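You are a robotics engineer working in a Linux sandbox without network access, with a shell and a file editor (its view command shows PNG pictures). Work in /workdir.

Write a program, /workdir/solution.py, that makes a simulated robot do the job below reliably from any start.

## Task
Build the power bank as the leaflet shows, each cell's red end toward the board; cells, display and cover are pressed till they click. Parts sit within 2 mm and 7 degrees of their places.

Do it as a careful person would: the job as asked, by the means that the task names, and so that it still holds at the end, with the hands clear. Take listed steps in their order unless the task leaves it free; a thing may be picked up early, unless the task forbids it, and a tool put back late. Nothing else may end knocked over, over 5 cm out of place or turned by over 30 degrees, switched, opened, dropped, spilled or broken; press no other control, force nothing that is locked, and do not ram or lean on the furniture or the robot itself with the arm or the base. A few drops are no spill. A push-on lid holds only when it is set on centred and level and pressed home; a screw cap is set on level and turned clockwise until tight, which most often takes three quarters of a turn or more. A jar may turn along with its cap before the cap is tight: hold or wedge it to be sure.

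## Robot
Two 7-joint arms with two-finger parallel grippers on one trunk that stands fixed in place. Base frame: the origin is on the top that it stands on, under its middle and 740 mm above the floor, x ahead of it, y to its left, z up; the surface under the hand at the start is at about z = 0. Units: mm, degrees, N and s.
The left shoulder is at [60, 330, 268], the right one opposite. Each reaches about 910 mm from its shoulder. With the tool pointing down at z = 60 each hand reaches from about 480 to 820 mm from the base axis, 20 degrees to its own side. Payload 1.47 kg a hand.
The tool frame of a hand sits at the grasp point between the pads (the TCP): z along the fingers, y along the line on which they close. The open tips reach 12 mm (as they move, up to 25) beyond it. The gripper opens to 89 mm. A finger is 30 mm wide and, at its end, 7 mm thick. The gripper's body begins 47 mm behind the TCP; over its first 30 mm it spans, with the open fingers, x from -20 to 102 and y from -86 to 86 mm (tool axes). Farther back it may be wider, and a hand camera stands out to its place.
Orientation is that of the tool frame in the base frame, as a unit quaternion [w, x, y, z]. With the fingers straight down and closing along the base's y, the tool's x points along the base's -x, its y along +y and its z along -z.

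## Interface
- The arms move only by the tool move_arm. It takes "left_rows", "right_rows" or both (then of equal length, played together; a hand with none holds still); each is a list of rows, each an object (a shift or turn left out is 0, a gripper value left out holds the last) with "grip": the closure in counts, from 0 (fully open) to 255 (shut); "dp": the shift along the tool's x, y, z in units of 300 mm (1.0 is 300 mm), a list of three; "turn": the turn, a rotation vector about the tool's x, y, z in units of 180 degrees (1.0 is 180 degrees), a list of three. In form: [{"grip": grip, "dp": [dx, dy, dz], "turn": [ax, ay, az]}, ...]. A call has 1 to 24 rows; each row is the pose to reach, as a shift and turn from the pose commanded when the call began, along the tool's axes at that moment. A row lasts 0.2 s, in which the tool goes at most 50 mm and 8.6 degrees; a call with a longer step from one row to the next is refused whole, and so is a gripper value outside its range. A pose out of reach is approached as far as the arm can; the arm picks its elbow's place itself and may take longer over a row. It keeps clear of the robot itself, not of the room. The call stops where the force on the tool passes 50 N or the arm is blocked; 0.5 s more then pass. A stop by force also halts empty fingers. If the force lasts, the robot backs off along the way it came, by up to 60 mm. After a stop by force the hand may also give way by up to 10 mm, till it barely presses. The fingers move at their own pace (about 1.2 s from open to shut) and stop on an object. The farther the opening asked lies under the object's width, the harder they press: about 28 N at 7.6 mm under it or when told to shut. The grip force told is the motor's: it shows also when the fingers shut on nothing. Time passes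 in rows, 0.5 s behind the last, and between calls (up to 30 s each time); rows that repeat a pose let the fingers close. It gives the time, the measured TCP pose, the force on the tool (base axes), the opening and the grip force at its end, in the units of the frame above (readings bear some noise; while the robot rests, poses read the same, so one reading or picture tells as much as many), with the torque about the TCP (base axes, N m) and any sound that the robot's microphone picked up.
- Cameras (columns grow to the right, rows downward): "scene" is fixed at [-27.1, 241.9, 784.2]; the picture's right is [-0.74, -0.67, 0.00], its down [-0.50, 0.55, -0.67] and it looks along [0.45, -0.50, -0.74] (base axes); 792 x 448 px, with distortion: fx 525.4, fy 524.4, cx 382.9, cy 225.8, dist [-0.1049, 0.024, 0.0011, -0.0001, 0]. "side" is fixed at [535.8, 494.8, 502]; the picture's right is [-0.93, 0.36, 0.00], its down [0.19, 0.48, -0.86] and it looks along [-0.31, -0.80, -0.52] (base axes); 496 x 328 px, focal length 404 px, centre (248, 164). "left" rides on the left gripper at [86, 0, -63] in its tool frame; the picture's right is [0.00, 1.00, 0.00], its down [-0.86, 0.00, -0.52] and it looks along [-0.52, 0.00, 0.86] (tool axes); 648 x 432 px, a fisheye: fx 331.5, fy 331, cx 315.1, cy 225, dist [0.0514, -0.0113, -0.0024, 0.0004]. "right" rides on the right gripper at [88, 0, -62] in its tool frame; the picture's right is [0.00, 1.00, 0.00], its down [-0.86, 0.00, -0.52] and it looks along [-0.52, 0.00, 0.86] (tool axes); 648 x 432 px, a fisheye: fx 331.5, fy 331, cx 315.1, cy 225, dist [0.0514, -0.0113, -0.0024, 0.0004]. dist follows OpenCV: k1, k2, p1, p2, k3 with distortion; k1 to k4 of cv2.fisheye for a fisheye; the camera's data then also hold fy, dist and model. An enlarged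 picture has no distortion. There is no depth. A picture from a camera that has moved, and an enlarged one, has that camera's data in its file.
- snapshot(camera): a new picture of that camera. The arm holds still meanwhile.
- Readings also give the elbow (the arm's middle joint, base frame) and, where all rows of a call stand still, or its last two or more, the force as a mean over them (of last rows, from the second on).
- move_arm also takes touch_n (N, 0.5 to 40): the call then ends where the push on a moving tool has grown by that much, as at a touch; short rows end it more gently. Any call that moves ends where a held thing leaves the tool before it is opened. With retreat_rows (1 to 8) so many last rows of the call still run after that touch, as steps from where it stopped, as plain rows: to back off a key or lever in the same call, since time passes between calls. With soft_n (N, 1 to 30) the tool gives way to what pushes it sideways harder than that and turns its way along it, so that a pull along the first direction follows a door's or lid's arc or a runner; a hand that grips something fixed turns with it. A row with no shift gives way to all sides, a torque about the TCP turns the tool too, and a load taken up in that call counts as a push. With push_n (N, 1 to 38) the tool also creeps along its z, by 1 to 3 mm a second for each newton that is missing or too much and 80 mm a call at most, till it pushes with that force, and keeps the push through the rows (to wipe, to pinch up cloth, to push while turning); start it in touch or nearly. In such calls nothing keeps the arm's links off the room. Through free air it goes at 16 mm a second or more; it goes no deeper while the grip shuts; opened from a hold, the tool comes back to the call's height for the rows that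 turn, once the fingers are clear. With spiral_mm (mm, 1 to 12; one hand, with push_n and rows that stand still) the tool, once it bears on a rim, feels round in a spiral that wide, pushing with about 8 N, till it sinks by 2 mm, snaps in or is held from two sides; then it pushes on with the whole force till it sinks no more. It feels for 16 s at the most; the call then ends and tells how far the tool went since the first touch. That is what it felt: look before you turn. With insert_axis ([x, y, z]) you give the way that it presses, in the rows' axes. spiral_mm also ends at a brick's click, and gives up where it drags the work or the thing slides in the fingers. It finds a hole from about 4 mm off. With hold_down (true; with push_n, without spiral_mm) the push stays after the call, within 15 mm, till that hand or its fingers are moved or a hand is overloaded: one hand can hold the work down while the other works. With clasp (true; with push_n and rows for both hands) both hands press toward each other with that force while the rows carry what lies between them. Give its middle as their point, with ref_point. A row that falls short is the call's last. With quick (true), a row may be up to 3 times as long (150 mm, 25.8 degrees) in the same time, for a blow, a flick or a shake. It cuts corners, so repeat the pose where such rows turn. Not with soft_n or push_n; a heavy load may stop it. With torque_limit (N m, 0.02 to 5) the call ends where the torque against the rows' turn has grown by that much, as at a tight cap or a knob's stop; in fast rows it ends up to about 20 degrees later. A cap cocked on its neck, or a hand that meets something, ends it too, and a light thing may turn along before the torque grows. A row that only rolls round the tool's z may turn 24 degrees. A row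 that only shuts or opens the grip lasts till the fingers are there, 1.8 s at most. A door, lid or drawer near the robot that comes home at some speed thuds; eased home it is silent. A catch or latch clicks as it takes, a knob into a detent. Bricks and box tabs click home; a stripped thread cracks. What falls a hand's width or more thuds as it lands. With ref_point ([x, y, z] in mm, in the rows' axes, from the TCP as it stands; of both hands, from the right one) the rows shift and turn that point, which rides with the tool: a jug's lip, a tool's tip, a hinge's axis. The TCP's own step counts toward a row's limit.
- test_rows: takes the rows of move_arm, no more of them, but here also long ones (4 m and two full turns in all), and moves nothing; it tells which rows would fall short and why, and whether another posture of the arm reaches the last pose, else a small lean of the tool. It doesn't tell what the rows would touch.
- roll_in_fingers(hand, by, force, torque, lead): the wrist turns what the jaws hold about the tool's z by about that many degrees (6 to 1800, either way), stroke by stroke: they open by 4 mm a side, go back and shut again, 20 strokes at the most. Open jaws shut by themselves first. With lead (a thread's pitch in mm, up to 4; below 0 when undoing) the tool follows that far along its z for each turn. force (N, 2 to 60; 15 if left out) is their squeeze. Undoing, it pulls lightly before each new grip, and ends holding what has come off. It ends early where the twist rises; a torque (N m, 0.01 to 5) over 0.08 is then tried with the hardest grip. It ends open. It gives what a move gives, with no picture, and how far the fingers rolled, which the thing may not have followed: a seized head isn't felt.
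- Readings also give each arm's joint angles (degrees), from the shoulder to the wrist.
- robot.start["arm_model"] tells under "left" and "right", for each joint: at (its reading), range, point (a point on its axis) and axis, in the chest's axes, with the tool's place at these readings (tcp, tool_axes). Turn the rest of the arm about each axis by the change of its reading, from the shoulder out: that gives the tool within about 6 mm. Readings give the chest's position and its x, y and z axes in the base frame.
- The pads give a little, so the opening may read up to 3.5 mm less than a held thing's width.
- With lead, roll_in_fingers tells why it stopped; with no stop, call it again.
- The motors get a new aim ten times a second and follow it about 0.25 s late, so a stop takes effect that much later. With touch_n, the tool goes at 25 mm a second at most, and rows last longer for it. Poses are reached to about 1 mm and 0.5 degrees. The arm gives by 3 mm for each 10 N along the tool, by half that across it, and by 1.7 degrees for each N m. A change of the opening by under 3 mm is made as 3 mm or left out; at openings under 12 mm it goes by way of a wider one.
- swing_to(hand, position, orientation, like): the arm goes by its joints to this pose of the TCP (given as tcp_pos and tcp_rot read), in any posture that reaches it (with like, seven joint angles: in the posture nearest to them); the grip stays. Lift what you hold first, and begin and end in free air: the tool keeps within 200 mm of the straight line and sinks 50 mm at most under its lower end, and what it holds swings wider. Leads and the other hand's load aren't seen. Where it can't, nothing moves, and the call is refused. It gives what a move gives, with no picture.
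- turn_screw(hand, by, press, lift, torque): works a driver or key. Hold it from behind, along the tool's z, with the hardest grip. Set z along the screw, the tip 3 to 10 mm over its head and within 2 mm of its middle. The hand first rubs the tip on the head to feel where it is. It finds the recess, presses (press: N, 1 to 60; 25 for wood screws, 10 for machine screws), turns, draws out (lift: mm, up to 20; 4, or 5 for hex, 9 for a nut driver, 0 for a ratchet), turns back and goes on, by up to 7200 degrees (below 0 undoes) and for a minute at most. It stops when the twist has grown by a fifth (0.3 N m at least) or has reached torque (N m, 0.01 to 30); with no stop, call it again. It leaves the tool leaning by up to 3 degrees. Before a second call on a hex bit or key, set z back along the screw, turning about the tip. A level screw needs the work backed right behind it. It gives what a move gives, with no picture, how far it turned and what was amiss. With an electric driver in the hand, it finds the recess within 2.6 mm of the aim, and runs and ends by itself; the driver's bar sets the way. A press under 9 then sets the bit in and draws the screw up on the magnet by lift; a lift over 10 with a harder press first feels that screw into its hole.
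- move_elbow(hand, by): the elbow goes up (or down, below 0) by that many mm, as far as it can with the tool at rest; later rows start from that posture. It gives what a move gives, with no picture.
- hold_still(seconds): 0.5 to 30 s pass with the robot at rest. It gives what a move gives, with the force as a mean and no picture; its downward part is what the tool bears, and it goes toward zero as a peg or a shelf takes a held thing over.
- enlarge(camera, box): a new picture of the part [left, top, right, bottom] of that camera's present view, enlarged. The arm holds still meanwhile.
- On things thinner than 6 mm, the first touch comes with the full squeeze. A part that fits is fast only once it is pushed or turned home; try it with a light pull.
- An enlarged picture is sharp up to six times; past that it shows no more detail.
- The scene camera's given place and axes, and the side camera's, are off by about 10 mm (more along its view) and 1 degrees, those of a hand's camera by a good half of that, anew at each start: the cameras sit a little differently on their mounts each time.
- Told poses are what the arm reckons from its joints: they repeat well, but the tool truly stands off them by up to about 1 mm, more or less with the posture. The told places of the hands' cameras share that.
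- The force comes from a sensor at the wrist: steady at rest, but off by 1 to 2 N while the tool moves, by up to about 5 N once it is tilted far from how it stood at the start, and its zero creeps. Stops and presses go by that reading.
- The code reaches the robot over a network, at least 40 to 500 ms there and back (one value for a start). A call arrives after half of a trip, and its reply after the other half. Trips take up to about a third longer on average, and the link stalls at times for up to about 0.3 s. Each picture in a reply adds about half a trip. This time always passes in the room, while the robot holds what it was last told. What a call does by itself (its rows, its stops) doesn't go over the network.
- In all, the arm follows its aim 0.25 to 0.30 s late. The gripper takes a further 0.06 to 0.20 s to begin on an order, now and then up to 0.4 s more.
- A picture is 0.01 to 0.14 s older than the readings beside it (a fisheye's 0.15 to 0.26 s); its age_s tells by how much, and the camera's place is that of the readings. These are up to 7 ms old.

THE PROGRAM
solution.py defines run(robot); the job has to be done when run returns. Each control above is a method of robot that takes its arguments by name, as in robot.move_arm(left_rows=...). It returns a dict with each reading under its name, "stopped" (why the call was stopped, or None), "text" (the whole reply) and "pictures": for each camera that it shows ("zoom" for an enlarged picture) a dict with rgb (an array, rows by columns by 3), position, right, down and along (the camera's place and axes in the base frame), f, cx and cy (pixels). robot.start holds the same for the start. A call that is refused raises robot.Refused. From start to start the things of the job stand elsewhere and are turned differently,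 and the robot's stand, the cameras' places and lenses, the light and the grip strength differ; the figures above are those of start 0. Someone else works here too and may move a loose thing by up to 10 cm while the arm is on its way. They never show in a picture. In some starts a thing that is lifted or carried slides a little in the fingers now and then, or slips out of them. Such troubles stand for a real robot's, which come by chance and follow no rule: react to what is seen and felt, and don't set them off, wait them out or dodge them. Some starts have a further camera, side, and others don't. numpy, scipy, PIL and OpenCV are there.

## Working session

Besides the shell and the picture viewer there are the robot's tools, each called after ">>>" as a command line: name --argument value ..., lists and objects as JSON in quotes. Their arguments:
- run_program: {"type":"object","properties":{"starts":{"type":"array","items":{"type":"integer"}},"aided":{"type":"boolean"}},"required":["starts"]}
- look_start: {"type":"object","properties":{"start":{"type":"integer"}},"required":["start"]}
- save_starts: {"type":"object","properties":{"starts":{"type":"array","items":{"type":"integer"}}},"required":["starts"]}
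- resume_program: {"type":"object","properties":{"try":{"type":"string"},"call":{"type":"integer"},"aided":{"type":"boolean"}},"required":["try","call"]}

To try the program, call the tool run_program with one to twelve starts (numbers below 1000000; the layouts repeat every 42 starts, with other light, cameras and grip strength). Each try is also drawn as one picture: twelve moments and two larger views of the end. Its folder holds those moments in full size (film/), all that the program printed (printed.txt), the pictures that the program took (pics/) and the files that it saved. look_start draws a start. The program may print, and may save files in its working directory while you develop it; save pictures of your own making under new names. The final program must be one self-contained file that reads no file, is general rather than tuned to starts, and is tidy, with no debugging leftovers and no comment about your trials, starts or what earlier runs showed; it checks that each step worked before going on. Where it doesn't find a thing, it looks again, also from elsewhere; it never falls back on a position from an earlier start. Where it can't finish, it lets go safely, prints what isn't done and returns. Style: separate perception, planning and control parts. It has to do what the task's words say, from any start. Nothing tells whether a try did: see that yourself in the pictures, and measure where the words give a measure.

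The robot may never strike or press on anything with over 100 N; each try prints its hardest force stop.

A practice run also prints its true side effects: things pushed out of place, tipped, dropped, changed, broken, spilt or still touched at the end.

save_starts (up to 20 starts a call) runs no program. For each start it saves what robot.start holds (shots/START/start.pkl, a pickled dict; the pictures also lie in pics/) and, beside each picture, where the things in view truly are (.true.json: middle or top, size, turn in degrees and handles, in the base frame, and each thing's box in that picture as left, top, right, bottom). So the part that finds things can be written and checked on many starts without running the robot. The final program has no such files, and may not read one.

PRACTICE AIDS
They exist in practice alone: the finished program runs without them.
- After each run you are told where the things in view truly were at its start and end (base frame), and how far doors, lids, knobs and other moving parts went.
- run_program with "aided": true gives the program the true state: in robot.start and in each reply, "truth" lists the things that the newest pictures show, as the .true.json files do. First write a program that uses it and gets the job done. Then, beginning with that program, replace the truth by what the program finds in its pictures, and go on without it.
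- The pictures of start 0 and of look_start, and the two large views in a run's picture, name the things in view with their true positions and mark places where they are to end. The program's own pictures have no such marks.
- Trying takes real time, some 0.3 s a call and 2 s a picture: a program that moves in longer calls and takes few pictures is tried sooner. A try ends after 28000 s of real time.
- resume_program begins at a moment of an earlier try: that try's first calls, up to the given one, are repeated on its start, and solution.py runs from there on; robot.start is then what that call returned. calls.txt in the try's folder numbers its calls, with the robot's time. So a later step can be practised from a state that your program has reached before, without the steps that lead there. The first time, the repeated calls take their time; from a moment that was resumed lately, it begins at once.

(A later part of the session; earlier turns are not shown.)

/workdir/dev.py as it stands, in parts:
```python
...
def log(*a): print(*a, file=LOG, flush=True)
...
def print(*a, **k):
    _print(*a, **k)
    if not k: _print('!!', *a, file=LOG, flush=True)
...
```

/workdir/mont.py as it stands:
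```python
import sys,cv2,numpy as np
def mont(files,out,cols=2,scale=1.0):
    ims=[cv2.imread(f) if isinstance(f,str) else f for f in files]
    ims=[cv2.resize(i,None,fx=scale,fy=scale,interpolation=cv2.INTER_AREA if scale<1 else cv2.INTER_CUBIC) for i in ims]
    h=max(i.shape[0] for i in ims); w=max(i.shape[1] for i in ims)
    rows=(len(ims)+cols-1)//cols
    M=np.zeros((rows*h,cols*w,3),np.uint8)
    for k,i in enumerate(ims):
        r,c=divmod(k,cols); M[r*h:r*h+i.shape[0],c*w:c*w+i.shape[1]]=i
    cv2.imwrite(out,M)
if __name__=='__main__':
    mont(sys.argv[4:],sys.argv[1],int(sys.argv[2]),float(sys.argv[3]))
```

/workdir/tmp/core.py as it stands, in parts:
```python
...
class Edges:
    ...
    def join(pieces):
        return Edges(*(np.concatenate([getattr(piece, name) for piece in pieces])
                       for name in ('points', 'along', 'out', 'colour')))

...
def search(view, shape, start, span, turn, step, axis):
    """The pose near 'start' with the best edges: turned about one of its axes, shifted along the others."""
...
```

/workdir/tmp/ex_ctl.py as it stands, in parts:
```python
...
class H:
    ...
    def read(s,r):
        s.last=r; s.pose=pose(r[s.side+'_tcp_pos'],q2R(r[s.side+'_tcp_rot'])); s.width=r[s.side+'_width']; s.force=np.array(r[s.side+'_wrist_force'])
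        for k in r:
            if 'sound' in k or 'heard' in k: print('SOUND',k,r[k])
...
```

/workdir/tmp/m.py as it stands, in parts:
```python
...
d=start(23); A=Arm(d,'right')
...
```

```bash
cd /workdir && python3 tmp/fits.py 056_start84 24 26 34 056_start92 29 41 34 && cat > tmp/board_stats.py <<'E'
import glob,re,numpy as np
np.set_printoptions(precision=1,suppress=True,linewidth=200)
for r in sorted(glob.glob('runs/039*')+glob.glob('runs/04[169]*')+glob.glob('runs/056*')):
    L=open(r+'/log.txt').read().split('\n'); s=''; held=[]
    for i,l in enumerate(L):
        if 'refit_held board span 0' in l: m=re.search(r'q (\S+) n (\d+).*d \[(.*)\]',l); d=np.array(m.group(3).split(),float); held.append('q%s n%s dx%.1f p%.1f'%(m.group(1),m.group(2),d[0],d[4]))
        if l.startswith('rests_on board') and held:
            n=[re.search(r'n (\d+)',x).group(1) for x in L[i-12:i] if 'board span' in x][-1]
            print(r[5:],'; '.join(held[-2:]),'| n',n,l[15:]); held=[]
E
python3 tmp/board_stats.py
```

```text
039_start45 q0.99 n290 dx0.7 p-0.4; q0.99 n290 dx-0.0 p0.0 | n 3 [ 0.1  0.2  0.   0.   0.  -0. ] True
039_start46 q1.00 n290 dx0.6 p-0.4; q1.00 n290 dx0.3 p-0.2 | n 3 [ 0.3  0.2 -0.2  0.   0.  -0.1] True
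039_start47 q1.00 n290 dx-0.4 p-0.0; q1.00 n290 dx0.1 p-0.1 | n 3 [ 0.2  0.3 -0.1 -0.   0.   0.1] True
039_start49 q1.00 n290 dx0.4 p-0.3; q1.00 n290 dx0.3 p-0.1 | n 3 [ 0.2 -0.1 -0.2  0.   0.  -0. ] True
039_start51 q0.97 n290 dx0.1 p-0.3; q0.99 n290 dx-0.0 p-0.1 | n 3 [ 0.4  0.2 -0.2  0.   0.  -0.2] True
039_start53 q0.93 n236 dx-1.8 p4.1; q0.69 n236 dx0.4 p0.9 | n 3 [ 0.7 -0.2  0.7 -0.   0.  -0.1] True
039_start54 q1.00 n290 dx0.2 p-0.6; q1.00 n290 dx0.2 p0.1 | n 3 [ 0.2  0.1  0.1  0.   0.  -0.1] True
039_start55 q1.00 n290 dx0.4 p-0.0; q1.00 n290 dx0.2 p-0.0 | n 3 [ 0.1 -0.2  0.1 -0.   0.   0.2] True
041_start57 q1.00 n290 dx0.3 p-0.7; q1.00 n290 dx0.4 p0.0 | n 3 [ 0.2 -0.1 -0.1  0.   0.  -0.2] True
041_start58 q0.87 n236 dx0.2 p-0.4; q0.69 n236 dx-0.2 p0.9 | n 3 [ 0.7 -0.3  1.   0.   0.  -0. ] True
041_start59 q0.98 n290 dx-1.2 p-0.1; q0.96 n290 dx0.4 p-0.0 | n 3 [ 0.1 -0.3 -0.1  0.  -0.   0.2] True
041_start60 q1.00 n290 dx1.0 p-0.9; q1.00 n290 dx0.3 p0.0 | n 3 [ 0.2 -0.2 -0.1 -0.   0.  -0.1] True
041_start61 q0.98 n290 dx0.7 p0.3; q0.99 n290 dx-0.2 p0.0 | n 3 [ 0.7 -0.  -0.1 -0.   0.  -0.1] True
041_start62 q0.99 n290 dx0.8 p0.2; q1.00 n290 dx0.4 p-0.1 | n 3 [ 0.4 -0.1  0.1 -0.  -0.   0. ] True
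041_start63 q1.00 n290 dx0.7 p0.1; q0.99 n290 dx-0.1 p-0.1 | n 3 [-0.1 -0.1  0.3 -0.  -0.   0. ] True
041_start64 q0.95 n290 dx1.0 p-0.2; q0.94 n290 dx-0.2 p-0.0 | n 3 [-0.   0.3  0.3 -0.  -0.  -0.2] True
046_start65 q1.00 n290 dx0.4 p0.4; q1.00 n290 dx0.0 p-0.2 | n 3 [ 0.6  0.1 -0.1  0.   0.   0.7] True
046_start66 q1.00 n290 dx1.2 p1.1; q0.99 n290 dx-0.4 p0.1 | n 3 [ 0.3  0.1 -0.2  0.   0.  -0.1] True
046_start67 q0.85 n290 dx-0.8 p0.1; q0.84 n290 dx0.1 p0.1 | n 3 [-0.2  0.1  0.1  0.3  2.2 -0.1] True
046_start68 q1.00 n290 dx0.7 p-0.2; q1.00 n290 dx0.1 p-0.1 | n 3 [0.7 0.3 0.2 0.  0.  0. ] True
046_start69 q1.00 n290 dx-0.1 p0.3; q1.00 n290 dx0.2 p-0.1 | n 3 [ 0.6  0.2  0.2  0.   0.  -0.1] True
046_start70 q1.00 n290 dx1.2 p-0.2; q1.00 n290 dx-0.2 p0.1 | n 3 [-0.1 -0.1  0.3  0.   0.   0.1] True
046_start71 q0.72 n236 dx-1.1 p0.0; q0.68 n236 dx0.2 p-0.2 | n 3 [ 1.9  0.   0.8  0.   0.  -0.1] False
046_start71 q0.69 n236 dx-1.1 p0.4; q0.52 n236 dx0.1 p2.9 | n 3 [ 0.8  0.1  0.9 -0.   0.   0.4] True
046_start72 q1.00 n290 dx-0.1 p0.5; q1.00 n290 dx0.1 p-0.2 | n 3 [ 0.3 -0.3 -0.2  0.   0.  -0.1] True
049_start43 q0.88 n236 dx-0.9 p-1.0; q0.86 n236 dx-0.4 p-0.1 | n 3 [ 0.1  0.2 -0.2  0.  -0.  -0.2] True
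049_start73 q0.87 n290 dx0.8 p0.6; q0.87 n290 dx0.1 p0.1 | n 3 [-0.   0.1  0.3  0.  -0.  -0.2] True
049_start84 q0.89 n290 dx0.2 p2.7; q0.67 n244 dx1.9 p-10.9 | n 4 [  1.8   0.3   6.6   5.3 -12.3  -0.1] False
049_start84 q0.62 n236 dx-0.1 p0.2; q0.66 n236 dx-0.1 p-0.1 | n 4 [ 1.7 -0.2  0.5  0.  -0.  -0.1] False
049_start86 q0.89 n290 dx1.2 p-0.5; q0.87 n290 dx0.4 p-0.0 | n 3 [ 0.3  0.1  0.3 -0.  -0.   0.1] True
049_start87 q1.00 n290 dx0.3 p0.2; q1.00 n290 dx0.2 p0.0 | n 3 [ 0.4  0.3 -0.2  0.   0.  -0.2] True
049_start88 q1.00 n290 dx-0.2 p0.3; q1.00 n290 dx0.4 p-0.1 | n 3 [ 0.3  0.3 -0.2 -0.   0.   0.5] True
049_start89 q1.00 n290 dx1.1 p-0.1; q1.00 n290 dx0.0 p0.0 | n 3 [ 0.7 -0.2 -0.1 -0.   0.   0.2] True
056_start84 q0.75 n244 dx1.7 p-6.9; q0.69 n290 dx-1.6 p9.4 | n 3 [-0.7 -0.1  2.2 -0.3  2.1  0.2] False
056_start84 q0.62 n236 dx-2.9 p-2.8; q0.64 n236 dx0.1 p0.5 | n 4 [ 1.3 -0.2  0.1 -0.   0.   0.1] True
056_start85 q0.83 n236 dx-0.1 p-1.7; q0.83 n236 dx0.3 p-0.2 | n 3 [ 0.3 -0.   0.1  0.  -0.  -0.5] True
056_start90 q0.98 n290 dx0.9 p-2.0; q0.91 n290 dx-0.3 p-0.3 | n 3 [ 0.2 -0.   0.3 -0.   0.   0.2] True
056_start91 q1.00 n290 dx0.5 p0.1; q1.00 n290 dx0.2 p-0.0 | n 3 [ 0.6  0.1  0.   0.   0.  -0.1] True
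056_start92 q0.72 n236 dx0.1 p-1.6; q0.73 n236 dx1.5 p-2.3 | n 3 [ 1.6 -0.1  0.7  1.1  1.1  0.3] False
056_start92 q0.73 n236 dx-2.9 p0.3; q0.76 n236 dx0.9 p-2.5 | n 3 [1.6 0.1 0.9 0.  0.  0.4] False
056_start92 q0.74 n236 dx-0.7 p-2.6; q0.75 n236 dx0.2 p-0.4 | n 3 [ 0.9 -0.3  0.4  0.   0.   0.1] True
056_start93 q1.00 n290 dx0.1 p0.2; q0.99 n290 dx0.3 p-0.0 | n 3 [ 0.9  0.1 -0.1 -0.   0.  -0.1] True
056_start94 q0.92 n290 dx0.3 p0.5; q0.92 n290 dx0.5 p-0.1 | n 3 [ 0.1 -0.2  0.2 -0.  -0.  -0.3] True
056_start95 q0.94 n236 dx-0.3 p2.0; q0.74 n236 dx-0.2 p0.4 | n 3 [ 0.8  0.1  0.6  0.   0.  -0.3] True
```

```bash
cd /workdir && ls && ls src tmp | head -120 && wc -l src/*.py solution.py && cat build.sh
```

```text
__pycache__
build.sh
build_ex.sh
ctx.sh
dev.py
ed.py
ex.py
lg.sh
lib0.py
mkcore.sh
mont.py
pics
runs
shots
show.py
solution.py
src
start0
tmp
truth.py
src:
a_head.py
b_parts.py
d_fit.py
e_find.py
f_arm.py
g_plan.py
h_grips.py
i_hand.py
j_task.py

tmp:
a.png
b.png
board_stats.py
bview.py
c.png
c1.py
cal0.py
cal1.py
cal23.npy
colchk.py
core.py
corner.py
corner2.py
corner3.py
corner4.py
dev_b.py
dev_s.py
dev_t.py
dev_x.py
dev_y.py
e1.py
e2.py
e3.py
e4.py
e40.py
e41.py
e42.py
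e43.py
e44.py
e45.py
e46.py
e47.py
e48.py
e49.py
e50.py
e51.py
e52.py
e53.py
e54.py
e55.py
e56.py
e57.py
e58.py
e59.py
e60.py
e61.py
e62.py
e63.py
e64.py
e65.py
e66.py
e67.py
e68.py
e69.py
e70.py
e71.py
ex.sh
ex_ctl.py
findtest.py
fits.py
full.py
geo_common.py
geofit.py
geofit2.py
held1.pkl
held1.py
hubdev.py
hubs.py
kin0.py
l.txt
leaf.py
leaf1.py
leaf2.py
leaf3.py
leaf4.py
m.png
m.py
mc_cross.py
mc_cross2.py
mc_hollow.py
mc_shove.py
o1.txt
o2.py
o2.txt
ortho.py
ov.py
ov2.py
p1.txt
p2.txt
picktest.py
plantest.py
prop1.py
prop_d.py
refit.py
rest_stats.py
slips.py
sol_e64.py
sol_e69.py
src_e46
src_e57
src_e60
src_e64
src_e69
src_e71
t1.py
t10.py
t11.py
t12.py
   122 src/a_head.py
   472 src/b_parts.py
   318 src/d_fit.py
   110 src/e_find.py
    64 src/f_arm.py
   315 src/g_plan.py
   245 src/h_grips.py
   253 src/i_hand.py
   568 src/j_task.py
  2533 solution.py
  5000 total
cat src/[a-i]_*.py > tmp/core.py; cat src/[a-z]_*.py > tmp/full.py
if [ "$1" = final ]; then cp tmp/full.py solution.py; else cat tmp/full.py ${1:-dev.py} > solution.py; fi
python3 -m py_compile solution.py
```

```bash
cd /workdir && cat src/j_task.py
```

```text
# ======================================================================== task

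class Scout:
    """Finds the things with the hand camera and keeps track of where they lie."""
    SHAPES = (CASE, COVER, CELL, BOARD, DISPLAY)
    SMALL = (BOARD, DISPLAY)
    VANTAGES = ((45, 340, 300, 0), (25, 340, 320, 45), (0, 340, 300, 0), (50, 380, 320, 35),
                (0, 340, 320, 40), (70, 330, 280, 0), (-15, 280, 280, 0))

    def __init__(self, pilot):
        self.pilot, self.hand, self.planner = pilot, pilot.hand, pilot.planner
        self.ground, self.leaflet_score = Ground(), 0.0
        self.loose = []      # the things on the bench, the case among them
        self.built = []      # the parts in the case: each shape with its place there
        self.reviews = []    # the tool poses from which troubles were looked into
        self.mirages = []    # the poses of finds that did not bear a closer look
        self.handled = set()    # the shapes of things that were reached for, and so may have fallen over

    # ---- what is known

    def known(self, *shapes):
        return [thing for thing in self.loose if thing.shape in shapes]

    @property
    def case(self):
        if not self.known(CASE):
            raise Trouble('the case is out of sight')
        return self.known(CASE)[0]

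    def things(self, without=None):
        """All that lies on the bench; without the case, also without what is in it."""
        loose = [thing for thing in self.loose if thing is not without]
        return (*loose, *(Thing(shape, case.pose @ place) for case in loose if case.shape is CASE
                          for shape, place in self.built))

    def lacking(self, shape):
        """How many things of a shape are still to be found."""
        needed = [CASE, *(part for part, _ in STEPS[len(self.built):])].count(shape)
        lies = (shape, *shape.fallen)
        return max(0, needed - len(self.known(*lies)) - (self.pilot.load.shape in lies))

    def is_taken(self, shape, place, but=None):
        """Whether a thing can't lie there, since another one does."""
        middle = apply(place, shape.middle)
        return any(distance(thing.pose, place) < 12 if thing.shape is shape
                   else CASE not in (shape, thing.shape) and thing.gap(middle) < 0 for thing in self.things(but))

    def looks(self, shape):
        """A shape as it looks by now."""
        return Case(self.built) if shape is CASE else shape

    # ---- looking from where the hand is

    def close_up(self, shape, place, margin, subject=None):
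        """An enlarged picture of a thing that knows what else may hide it."""
        view = self.hand.zoom(apply(place, shape.outline()), margin)
        if view is not None:
            others = list(self.things(subject))
            if self.pilot.held not in (None, subject):
                others.append(self.pilot.carried)
            view.blockers += [(thing.pose, *box) for thing in others for box in thing.shape.solids()]
        return view

    def refit(self, thing):
        """Measure a thing anew. Gives None if too little of it is in view; forgets it if it is gone."""
        view, looks = self.close_up(thing.shape, thing.pose, 14, thing), self.looks(thing.shape)
        if view is None or len(visible_edges(view, looks, thing.pose)[0]) < 50:
            return None
        fit = fit_lying(view, looks, thing.pose, 3, 3)
        if not fit.good(looks.evidence) and fit.good(0.45) and fit.shown < 0.6:
            return None
        if not fit.good(looks.evidence) or self.is_taken(thing.shape, fit.pose, thing):
            self.loose.remove(thing)
            return False
        thing.pose = fit.pose
        for case in self.known(CASE):
            if thing.shape is BOARD and lies_on(thing, case):
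                glare = np.clip(difference(case.pose, fit.pose)[2] - Case.FLOOR, 0, Board.GLARE)
                thing.pose = shifted(fit.pose, glare * unit(fit.pose[:3, 3] - view.pose[:3, 3]))
        return True

    def confirm(self, thing, unseen_too=False):
        """Measure a thing anew and make sure that it is still about where it was."""
        there = self.refit(thing)
        if not (unseen_too if there is None else there):
            raise Trouble(f'the {thing.shape.name} is not seen where it was', thing)

    def refit_held(self):
        """Measure how the held part sits in the fingers; tells whether that could be made out."""
        self.hand.settle()
        self.pilot.check_hold()
        held, guess = self.pilot.held, self.pilot.carried.pose
        fit = fit_held(self.close_up(held.shape, guess, 10, held), held.shape, guess, int(abs(held.place[1, 1]) > 0.7))
        if fit.good(0.5):
            held.place = inverse(self.hand.pose) @ fit.pose
        return fit.good(0.5)

    def in_sight(self, view, points):
        """Which points lie on the bench, and not under or behind the leaflet."""
        room = self.planner.room
        seen = (box_distance(points, np.eye(4), (*BENCH[0], -99), (*BENCH[1], 99)) < 8) & (room.base_gap(points) > 0)
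        if room.leaflet:
            sheet = room.leaflet.pose @ Leaflet.SHEET, (-215, 15, -8), (215, 310, -6)
            seen &= (room.leaflet.gap(points) > -6) & ~view.hidden(points, [sheet])
        return seen

    def scan(self, tint_map, shapes, anywhere):
        """Seek the lacking things by their colours: upright before fallen, and in the open before on other things."""
        view = tint_map.view
        for shape, fallen, on_things in itertools.product(shapes, (False, True), (False, True)[:1 + anywhere]):
            def allowed(points):
                return (self.in_sight(view, points) & apart(points, self.known(shape))
                        & (apart(points, self.things()) != on_things))

            lies = shape.fallen * (shape in self.handled) if fallen else (shape,)
            if lies and self.lacking(shape):
                strayed = anywhere or shape in self.handled
                for guess, _ in tint_map.propose(lies[0], allowed, self.lacking(shape) + 2 + strayed, strayed):
                    if self.lacking(shape) and apart(guess[None, :3, 3], self.known(shape))[0]:
                        self.examine(lies, on_top(view, lies[0], guess, self.things()) if on_things else guess)

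    def examine(self, lies, guess):
        """Count a thing as found if a close-up bears out one of these shapes."""
        view, fitter = self.close_up(lies[0], guess, 18), fit_lying if self.hand.camera.calibrated else fit_roughly
        fits = {shape: fitter(view, self.looks(shape), guess, 8, shape.vagueness) for shape in lies}
        for shape, fit in sorted(fits.items(), key=lambda entry: -entry[1].quality):
            if (fit.good(shape.evidence + tilt_of(fit.pose) / 200) and fit.shown > 0.5
                    and self.in_sight(view, fit.pose[None, :3, 3])[0] and not self.is_taken(shape, fit.pose)
                    and all(distance(fit.pose, place) > 15 for place in self.mirages)):
                self.loose.append(Thing(shape, fit.pose))
                return

    def sweep(self, shapes, anywhere=False, spots=()):
        """Seek the lacking things from where the hand is; the small ones also round some spots and each other."""
        view, small = self.hand.snapshot(), [shape for shape in shapes if shape in self.SMALL]
        bench = bench_colour(view)

        def scan_round(points):
            for point in points:
                if any(map(self.lacking, small)) and view.inside(view.project(point), 30):
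                    self.scan(TintMap(self.hand.zoom([point], 105), bench), small, anywhere)

        tint_map = TintMap(view, bench)
        self.ground.add(tint_map)
        scan_round(spots)
        self.scan(tint_map, shapes, anywhere)
        if self.leaflet_score < 0.5:
            for place, score in tint_map.propose(LEAFLET, lambda points: points[:, 0] > 400, 1):
                if score > max(self.leaflet_score, 0.28):
                    self.planner.room.leaflet, self.leaflet_score = Thing(LEAFLET, place), score
        scan_round([thing.middle for thing in self.known(*self.SMALL)])

    # ---- looking from elsewhere

    def find(self, shapes, leaflet_score=0.0):
        """Go from vantage to vantage until all things of these shapes are found; gives the new finds."""
        before = list(self.loose)
        tiles = [(x, y, 5) for x in range(90, 600, 160) for y in range(-400, 180, 160)]
        for thorough, spot in itertools.product((False, True), self.VANTAGES):
            if not any(map(self.lacking, shapes)) and (thorough or self.leaflet_score >= leaflet_score):
                break
            if self.pilot.go_to_any([vantage(self.planner, *spot)], self.things()):
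                self.sweep(shapes, thorough, tiles * thorough)
        missing = [shape.name for shape in shapes if self.lacking(shape)]
        if missing:
            self.mirages.clear()
            raise Trouble('not found: ' + ', '.join(missing), weight=5)
        return [thing for thing in self.loose if thing not in before]

    def regain(self, shapes):
        """Find those things of these shapes that were lost, and look closely at each."""
        finds = self.find(shapes)
        for thing in finds:
            self.review(thing.middle)
        if any(map(self.lacking, shapes)):
            self.mirages += [thing.pose for thing in finds if thing not in self.loose]
            raise Trouble('a find does not bear a closer look')

    def fresh_looks(self, point):
        """The tool poses not yet tried from which the camera sees a point."""
        return [tool for tool in looks_at(self.planner, self.hand.mount, self.pilot.load, point, 193)
                if not any(near(tool, old, 25) for old in self.reviews)]

    def review(self, point):
        """Look at what lies round a point, from a side not yet tried, and seek there what is lacking."""
        if not self.pilot.held:
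            self.pilot.open_to(OPEN, self.things())
        point = np.r_[point[:2], 10]
        tools = sorted(self.fresh_looks(point)[:9], key=lambda tool: angle_between(tool, self.hand.pose))
        if self.pilot.go_to_any(tools, self.things()):
            self.reviews.append(self.hand.pose)
            if any(map(self.lacking, self.SHAPES)):
                self.sweep(self.SHAPES, True, [point])
            nearby = [thing for thing in self.loose if thing.gap(point) < (110 if thing.shape is CASE else 50)]
            if False in list(map(self.refit, nearby)):
                self.sweep(self.SHAPES, True, [point])

    def calibrate(self):
        """Learn how the camera sits on the hand, from views of the case from many sides."""
        case, sightings = self.case, []
        self.reviews = most_varied(self.fresh_looks(case.middle), 8)
        for tool in self.reviews:
            if self.pilot.go_to_any([tool], self.things()):
                view = self.close_up(CASE, case.pose, 20, case)
                fit = fit_roughly(view, CASE, case.pose, 20, 4)
                if fit.good(0.8):
                    case.pose = fit.pose
                    sightings.append((view, fit.pose))
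        self.loose.clear()
        place = calibrate(self.hand.camera, sightings)
        if place is None:
            raise Trouble('the views of the case disagree', weight=3)
        self.ground, self.leaflet_score, self.loose, self.reviews = Ground(), 0.0, [Thing(CASE, place)], []


class Builder:
    """Takes the leaflet's steps. Each pass does what the known state asks for, so troubles only cost a pass."""
    PLAIN_GRIP = 22.0    # a part that has no grip this plain is first laid somewhere else
    PATIENCE = 14        # troubles that one step may meet
    LEANS = (0, 10, 20, 30)

    def __init__(self, robot):
        self.hand, self.spare = Hand(robot, 'right'), Hand(robot, 'left')
        arm, self.spare_arm = Arm(robot.start, 'right'), Arm(robot.start, 'left')
        self.planner = Planner(arm, Room(arm.shoulder, self.spare_arm.shoulder))
        self.pilot = Pilot(self.hand, self.planner)
        self.scout = Scout(self.pilot)
        self.checked_case, self.failed_grips = None, []
        self.clicks, self.silent_presses = 0, 0

    def build(self):
        """Tells whether all steps were done."""
        park(self.spare, self.spare_arm)
        scout, troubles, last = self.scout, 0, None
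        while len(scout.built) < len(STEPS) and troubles <= self.PATIENCE:
            try:
                if last is not None:
                    self.recover(last)
                    last = None
                if self.advance(*self.step):
                    troubles, self.failed_grips, scout.reviews, scout.mirages = 0, [], [], []
            except Trouble as trouble:
                troubles, last = troubles + trouble.weight, trouble
                print(f'{self.step[0].name}: {trouble}')
        return len(scout.built) == len(STEPS)

    @property
    def step(self):
        """The next part's shape and its seat in the case; the display's seat follows the board."""
        shape, seat = STEPS[len(self.scout.built)]
        if shape is DISPLAY:
            board = self.scout.built[0][1]
            seat = flat_pose(*board[:2, 3], Case.BOARD_SEAT[2, 3], yaw_of(board)) @ Board.DISPLAY_SEAT
        return shape, seat

    def advance(self, shape, seat):
        """Do the next thing toward a step; tells whether the step is done."""
        scout = self.scout
        if not self.hand.camera.calibrated:
            scout.find([CASE])
            scout.calibrate()
            scout.find(scout.SHAPES, 0.45)
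        scout.regain([CASE] if self.pilot.held else scout.SHAPES)
        if self.pilot.held:
            if self.pilot.held.shape is shape:
                self.place(shape, seat)
            else:
                self.put_aside()
            return False
        for part in scout.known(shape):
            if (self.rests_on(part, seat) or self.raised_end(part, seat)) and self.silent_presses < 3:
                self.press_home(part, seat)
                return True
        if shape is COVER and not scout.reviews:
            scout.review(scout.case.middle)
        fallen = scout.known(*shape.fallen)
        if fallen:
            self.tip_over(fallen[0])
        else:
            self.make_case_workable()
            self.fetch(shape, seat)
        return False

    def recover(self, trouble):
        """Come clear of whatever the hand is near, and look into the trouble."""
        point = trouble.thing.middle if trouble.thing else self.hand.pose[:3, 3]
        low = self.hand.pose[2, 3] < 120
        if self.hand.pose[2, 3] < 65:
            self.pilot.back_off(CARRY if self.pilot.held else 35)
        if self.hand.camera.calibrated and (trouble.thing or low):
            self.scout.review(point)

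    def finish(self):
        """Lay down what is still held and take the hand away."""
        try:
            if self.pilot.held:
                self.put_aside()
            self.pilot.go_to_any([raised(self.planner.hub, 100), self.planner.hub], self.scout.things())
        except Trouble as trouble:
            print(trouble)

    # ---- taking

    def plan(self, thing, releases, limit, hovering=False):
        tool = self.hand.pose
        grips = [grip for grip in all_grips(thing, tool, limit) if (not hovering or near(grip.hover, tool, 25))
                 and not any(near(grip.tool, failed, 5) for failed in self.failed_grips)]
        for others in self.surroundings(thing):
            plan = plan_transfer(self.planner, self.pilot.here, thing, grips, others, releases, hovering)
            if plan:
                return plan
        return None

    def surroundings(self, thing):
        """The other things; if it lies in the case, then once more, with room for the fingers in the bays."""
        others = self.scout.things(thing)
        yield others
        if thing.shape is not CASE and lies_on(thing, self.scout.case):
            yield [Thing(HollowCase(), other.pose) if other.shape is CASE else other for other in others]

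    @contextmanager
    def trying(self, *tools):
        """Grips at these tool poses are not chosen again if there is trouble."""
        self.failed_grips += tools
        yield
        del self.failed_grips[-len(tools):]

    def take(self, thing, releases, limit=np.inf):
        """Take a thing by a grip that suits one of releases(load); tells whether there was such a grip."""
        pilot, scout = self.pilot, self.scout
        for _ in range(3):
            plan = self.plan(thing, releases, limit)
            if plan is None:
                return False
            with self.trying(plan.grip.tool):
                pilot.begin(plan.begin, scout.things())
                pilot.open_to(plan.grip.opening, scout.things())
                pilot.make(Move(plan.grip.hover, pilot.load, scout.things(), free=True))
            scout.confirm(thing)
            for other in list(scout.loose):
                if other is not thing and other.gap(apply(plan.grip.tool, (0, 0, 20))) < plan.grip.opening / 2 + 25:
                    scout.confirm(other, unseen_too=True)
            plan = self.plan(thing, releases, limit, hovering=True)
            if plan:
                break
        else:
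            raise Trouble(f'no grip of the {thing.shape.name} bears a closer look', thing)
        scout.handled.add(thing.shape)
        with self.trying(plan.grip.tool, plan.grip.tool @ pose(rotation=rot('z', 180))):
            pilot.close_on(thing, plan.grip)
        scout.loose.remove(thing)
        pilot.back_off(CARRY)
        return True

    def fetch(self, shape, seat):
        """Take a part for its seat; an awkward one is laid in the open first."""
        def take_any(limit):
            return any(self.take(part, lambda load: self.seat_releases(load, seat, part), limit)
                       for part in self.choices(shape, seat))

        self.clicks, self.silent_presses = self.hand.clicks, 0
        if take_any(self.PLAIN_GRIP):
            return
        moved = any(map(self.move_away, self.choices(shape, seat)))
        if not ((moved and take_any(self.PLAIN_GRIP)) or take_any(np.inf)):
            self.make_room([*self.choices(shape, seat), Thing(shape, self.scout.case.pose @ seat)], 'take')

    def choices(self, shape, seat):
        """The parts for a seat, the nearest first; but if some lie on the case, only those."""
        case = self.scout.case
        parts = sorted(self.scout.known(shape), key=lambda part: distance(part.pose, case.pose @ seat))
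        return [part for part in parts if lies_on(part, case)] or parts

    def make_room(self, parts, purpose):
        """With no way to any of these parts, lay a thing elsewhere that hems one of them in, or shove the part."""
        self.failed_grips.clear()
        for part, thing in sorted(itertools.product(parts, self.scout.loose), key=lambda pair: spacing(*pair)):
            if spacing(part, thing) < 25 and apart(part.middle[None], [thing])[0] and self.move_away(thing):
                raise Trouble(f'the {thing.shape.name} was in the way', part)
        for part in parts:
            if part in self.scout.loose:
                self.shove(part)
        raise Trouble(f'there is no way to {purpose} the {parts[0].shape.name}', parts[0], 3)

    def shove(self, part):
        """Move a part that the fingers can't get round with their shut tips, if there is a way to."""
        pilot, hand, scout = self.pilot, self.hand, self.scout
        for shift, tools in itertools.islice(shoves(self.planner, part, list(self.surroundings(part))[-1]), 4):
            pilot.open_to(0, scout.things())
            if pilot.go_to_any([raised(tool, 20) for tool in tools], scout.things()):
                pilot.feel_to(raised(hand.pose, -23), 4.0, 1.5)
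                pilot.feel_to(shifted(hand.pose, shift), 12.0)
                part.pose = shifted(part.pose, shift)
                raise Trouble(f'the {part.shape.name} was out of reach of a grip and was shoved', part)

    # ---- laying things elsewhere

    def spare_places(self, thing):
        return free_places(self.planner, thing, self.scout.things(thing), self.scout.ground)

    def take_for(self, thing, places):
        return self.take(thing, lambda load: set_down_poses(load, places, 1.2))

    def shift(self, thing, places):
        """Lay a thing at one of the places; tells whether there was a way to take it."""
        if not self.take_for(thing, places):
            return False
        self.lay_down(places)
        return True

    def move_away(self, thing):
        """Lay a thing in the open; the case, where the hand can work at it."""
        places = self.spare_places(thing)
        if thing.shape is CASE:
            places = list(itertools.islice((place for place in places[:60] if workable(self.planner, place, 0)), 6))
        return self.shift(thing, places)

    def put_aside(self):
        self.lay_down(self.spare_places(self.pilot.carried))

    def lay_down(self, places):
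        thing = self.set_down(places)
        self.scout.loose.append(thing)
        self.scout.confirm(thing)

    def set_down(self, places):
        """Lower the held thing at one of the places until it touches, and let go."""
        pilot, scout = self.pilot, self.scout
        if pilot.held.shape in scout.SHAPES:
            scout.refit_held()
        for tools in (set_down_poses(pilot.held, places, -9)[:400], as_held(self.hand.pose, pilot.carried, places)):
            stops = self.planner.in_reach([raised(tool, 30) for tool in tools], pilot.held)
            if pilot.go_to_any(stops[:24], scout.things()):
                break
        else:
            raise Trouble(f'there is no place for the {pilot.held.shape.name}')
        pilot.feel_to(raised(self.hand.pose, -35), 4.0)
        return pilot.let_go()

    def tip_over(self, part):
        """Turn a fallen part onto its next face. If the hand can't lean so far there, first lay it where it can."""
        def tipped(places):
            return [place @ tip for place in places for tip in part.shape.tipped()]

        def handy(place):
            return self.plan(Thing(part.shape, place), lambda load: set_down_poses(load, tipped([place]), 1.2), np.inf)

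        places, name = self.spare_places(part), part.shape.name
        if self.take_for(part, tipped(places)):
            raise Trouble(f'the {name} lay on a wrong face and was tipped over', self.set_down(tipped(places)))
        outward = [place for place in places if abs(wrap(yaw_of(place) - self.planner.bearing(place[:3, 3]))) < 25]
        if self.shift(part, list(itertools.islice(filter(handy, outward[::4][:20]), 5))):
            raise Trouble(f'the {name} lies on a wrong face')
        self.make_room([part], 'turn')

    def make_case_workable(self):
        """Lay the case elsewhere if the hand has no room to work at it."""
        case = self.scout.case
        if self.checked_case is None or distance(self.checked_case, case.pose) > 10:
            if not any(workable(self.planner, case.pose, lean) for lean in (0, self.LEANS[-1])):
                self.move_away(case)
            self.checked_case = self.scout.case.pose

    # ---- building in

    def seat_releases(self, load, seat, part=None):
        return seat_releases(self.planner, load, self.scout.case.pose @ seat, self.scout.things(part))

    def place(self, shape, seat):
        """Bring the held part over its seat, line it up by sight, lower it and let go."""
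        pilot, scout = self.pilot, self.scout
        if not any(self.lower(shape, seat) for _ in range(3)):
            self.begin_anew(f'the {shape.name} does not go down into its seat')
        part = pilot.let_go()
        scout.loose.append(part)
        if shape is not COVER:
            scout.confirm(scout.case)
        part.pose = scout.case.pose @ raised(seat, shape.proud)
        scout.confirm(part)
        if not self.rests_on(part, seat):
            raise Trouble(f'the {shape.name} lies askew', part)

    def lower(self, shape, seat):
        """One attempt to lower the held part onto its seat; tells whether it got there."""
        pilot, scout = self.pilot, self.scout
        # The cover would hide the case, so it stops beside it for the look.
        asides = np.outer((72, -72) if shape is COVER else (0,), scout.case.pose[:3, 1])
        stops = [raised(shifted(tool, aside), CARRY) for tool in self.seat_releases(pilot.held, seat)
                 for aside in asides]
        if not pilot.go_to_any(stops, scout.things()):
            self.begin_anew(f'there is no way to the seat of the {shape.name}')
        self.look_at_held()
        scout.confirm(scout.case)
        pilot.make(Move(raised(self.release(seat), 8), pilot.held, scout.things(), free=shape is COVER))
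        self.look_at_held()
        if shape is not COVER:
            scout.confirm(scout.case)
        release = self.release(seat)
        pilot.slide(raised(release, 4), 3.0)
        return pilot.feel_to(raised(release, -0.3), 4.0, 1.5) < shape.play[2]

    def begin_anew(self, reason):
        """Lay the held part aside, so that it can be taken in a better way."""
        self.put_aside()
        raise Trouble(reason, self.scout.case)

    def look_at_held(self):
        if not self.scout.refit_held():
            self.begin_anew(f'the {self.pilot.held.shape.name} does not sit in the fingers as it should')

    def release(self, seat):
        releases = self.seat_releases(self.pilot.held, seat)
        if not releases:
            self.begin_anew('the fingers have no room at the seat')
        return min(releases, key=lambda tool: angle_between(tool, self.hand.pose))

    def rests_on(self, part, seat):
        off = difference(self.scout.case.pose @ seat, part.pose)
        off[2] -= np.clip(off[2], 0, part.shape.proud)
        return np.all(np.abs(off) <= part.shape.play)

    def raised_end(self, part, seat):
        """Which end of a cell (1 or -1, else 0) stands up over its bay while the other one is down in it."""
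        x, y, z, _, pitch, yaw = difference(self.scout.case.pose @ seat, part.pose)
        tilted_in_bay = part.shape is CELL and max(abs(x), 2 * abs(y), abs(yaw)) < 4 and z < 9.5
        return -np.sign(pitch) if tilted_in_bay and 5.5 < abs(pitch) < 14 else 0

    def press_home(self, part, seat):
        """Press a resting part with the shut finger tips until it clicks, and count it as built in."""
        scout, shape, end = self.scout, part.shape, self.raised_end(part, seat)
        found_home = self.silent_presses and difference(scout.case.pose @ seat, part.pose)[2] < shape.proud / 3
        if shape.presses and (end or not found_home):
            self.press(part if end else Thing(shape, scout.case.pose @ raised(seat, shape.proud)), end)
            if self.hand.clicks == self.clicks:
                self.silent_presses += 1
                raise Trouble(f'the {shape.name} did not click', part)
        self.clicks, self.silent_presses = self.hand.clicks, 0
        scout.loose.remove(part)
        scout.built.append((shape, inverse(scout.case.pose) @ part.pose if shape is BOARD else seat))

    def press(self, part, end):
        """Press down on a part, harder each time, until there is a click; on a raised end, also toward the other."""
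        pilot, hand, shape = self.pilot, self.hand, part.shape
        spot = flat_pose(*apply(part.pose, (20 * end, 0, shape.high[2])), yaw_of(part.pose)) if end else part.face
        way = -end * spot[:3, 0] - (0, 0, 1)
        hand.set_width(0)
        if not any(pilot.go_to_any([raised(tool, 12) for tool in press_poses(spot, hand.pose, lean)],
                                   self.scout.things()) for lean in self.LEANS):
            raise Trouble(f'there is no way to press the {shape.name}', part, 3)
        touching = raised(hand.pose, -12)
        for force in shape.presses:
            pilot.slide(shifted(touching, -3 * way), 5.0)
            pilot.feel_to(shifted(touching, (3 + shape.proud + 0.35 * force) * way), force, 1.5)
            if hand.clicks > self.clicks:
                break
        pilot.slide(raised(touching, 12), 8.0)


def run(robot):
    builder = Builder(robot)
    try:
        done = builder.build()
    finally:
        builder.finish()
    left = [shape.name for shape, _ in STEPS[len(builder.scout.built):]]
    print('The power bank is built.' if done else 'Not built in: ' + ', '.join(left))
```

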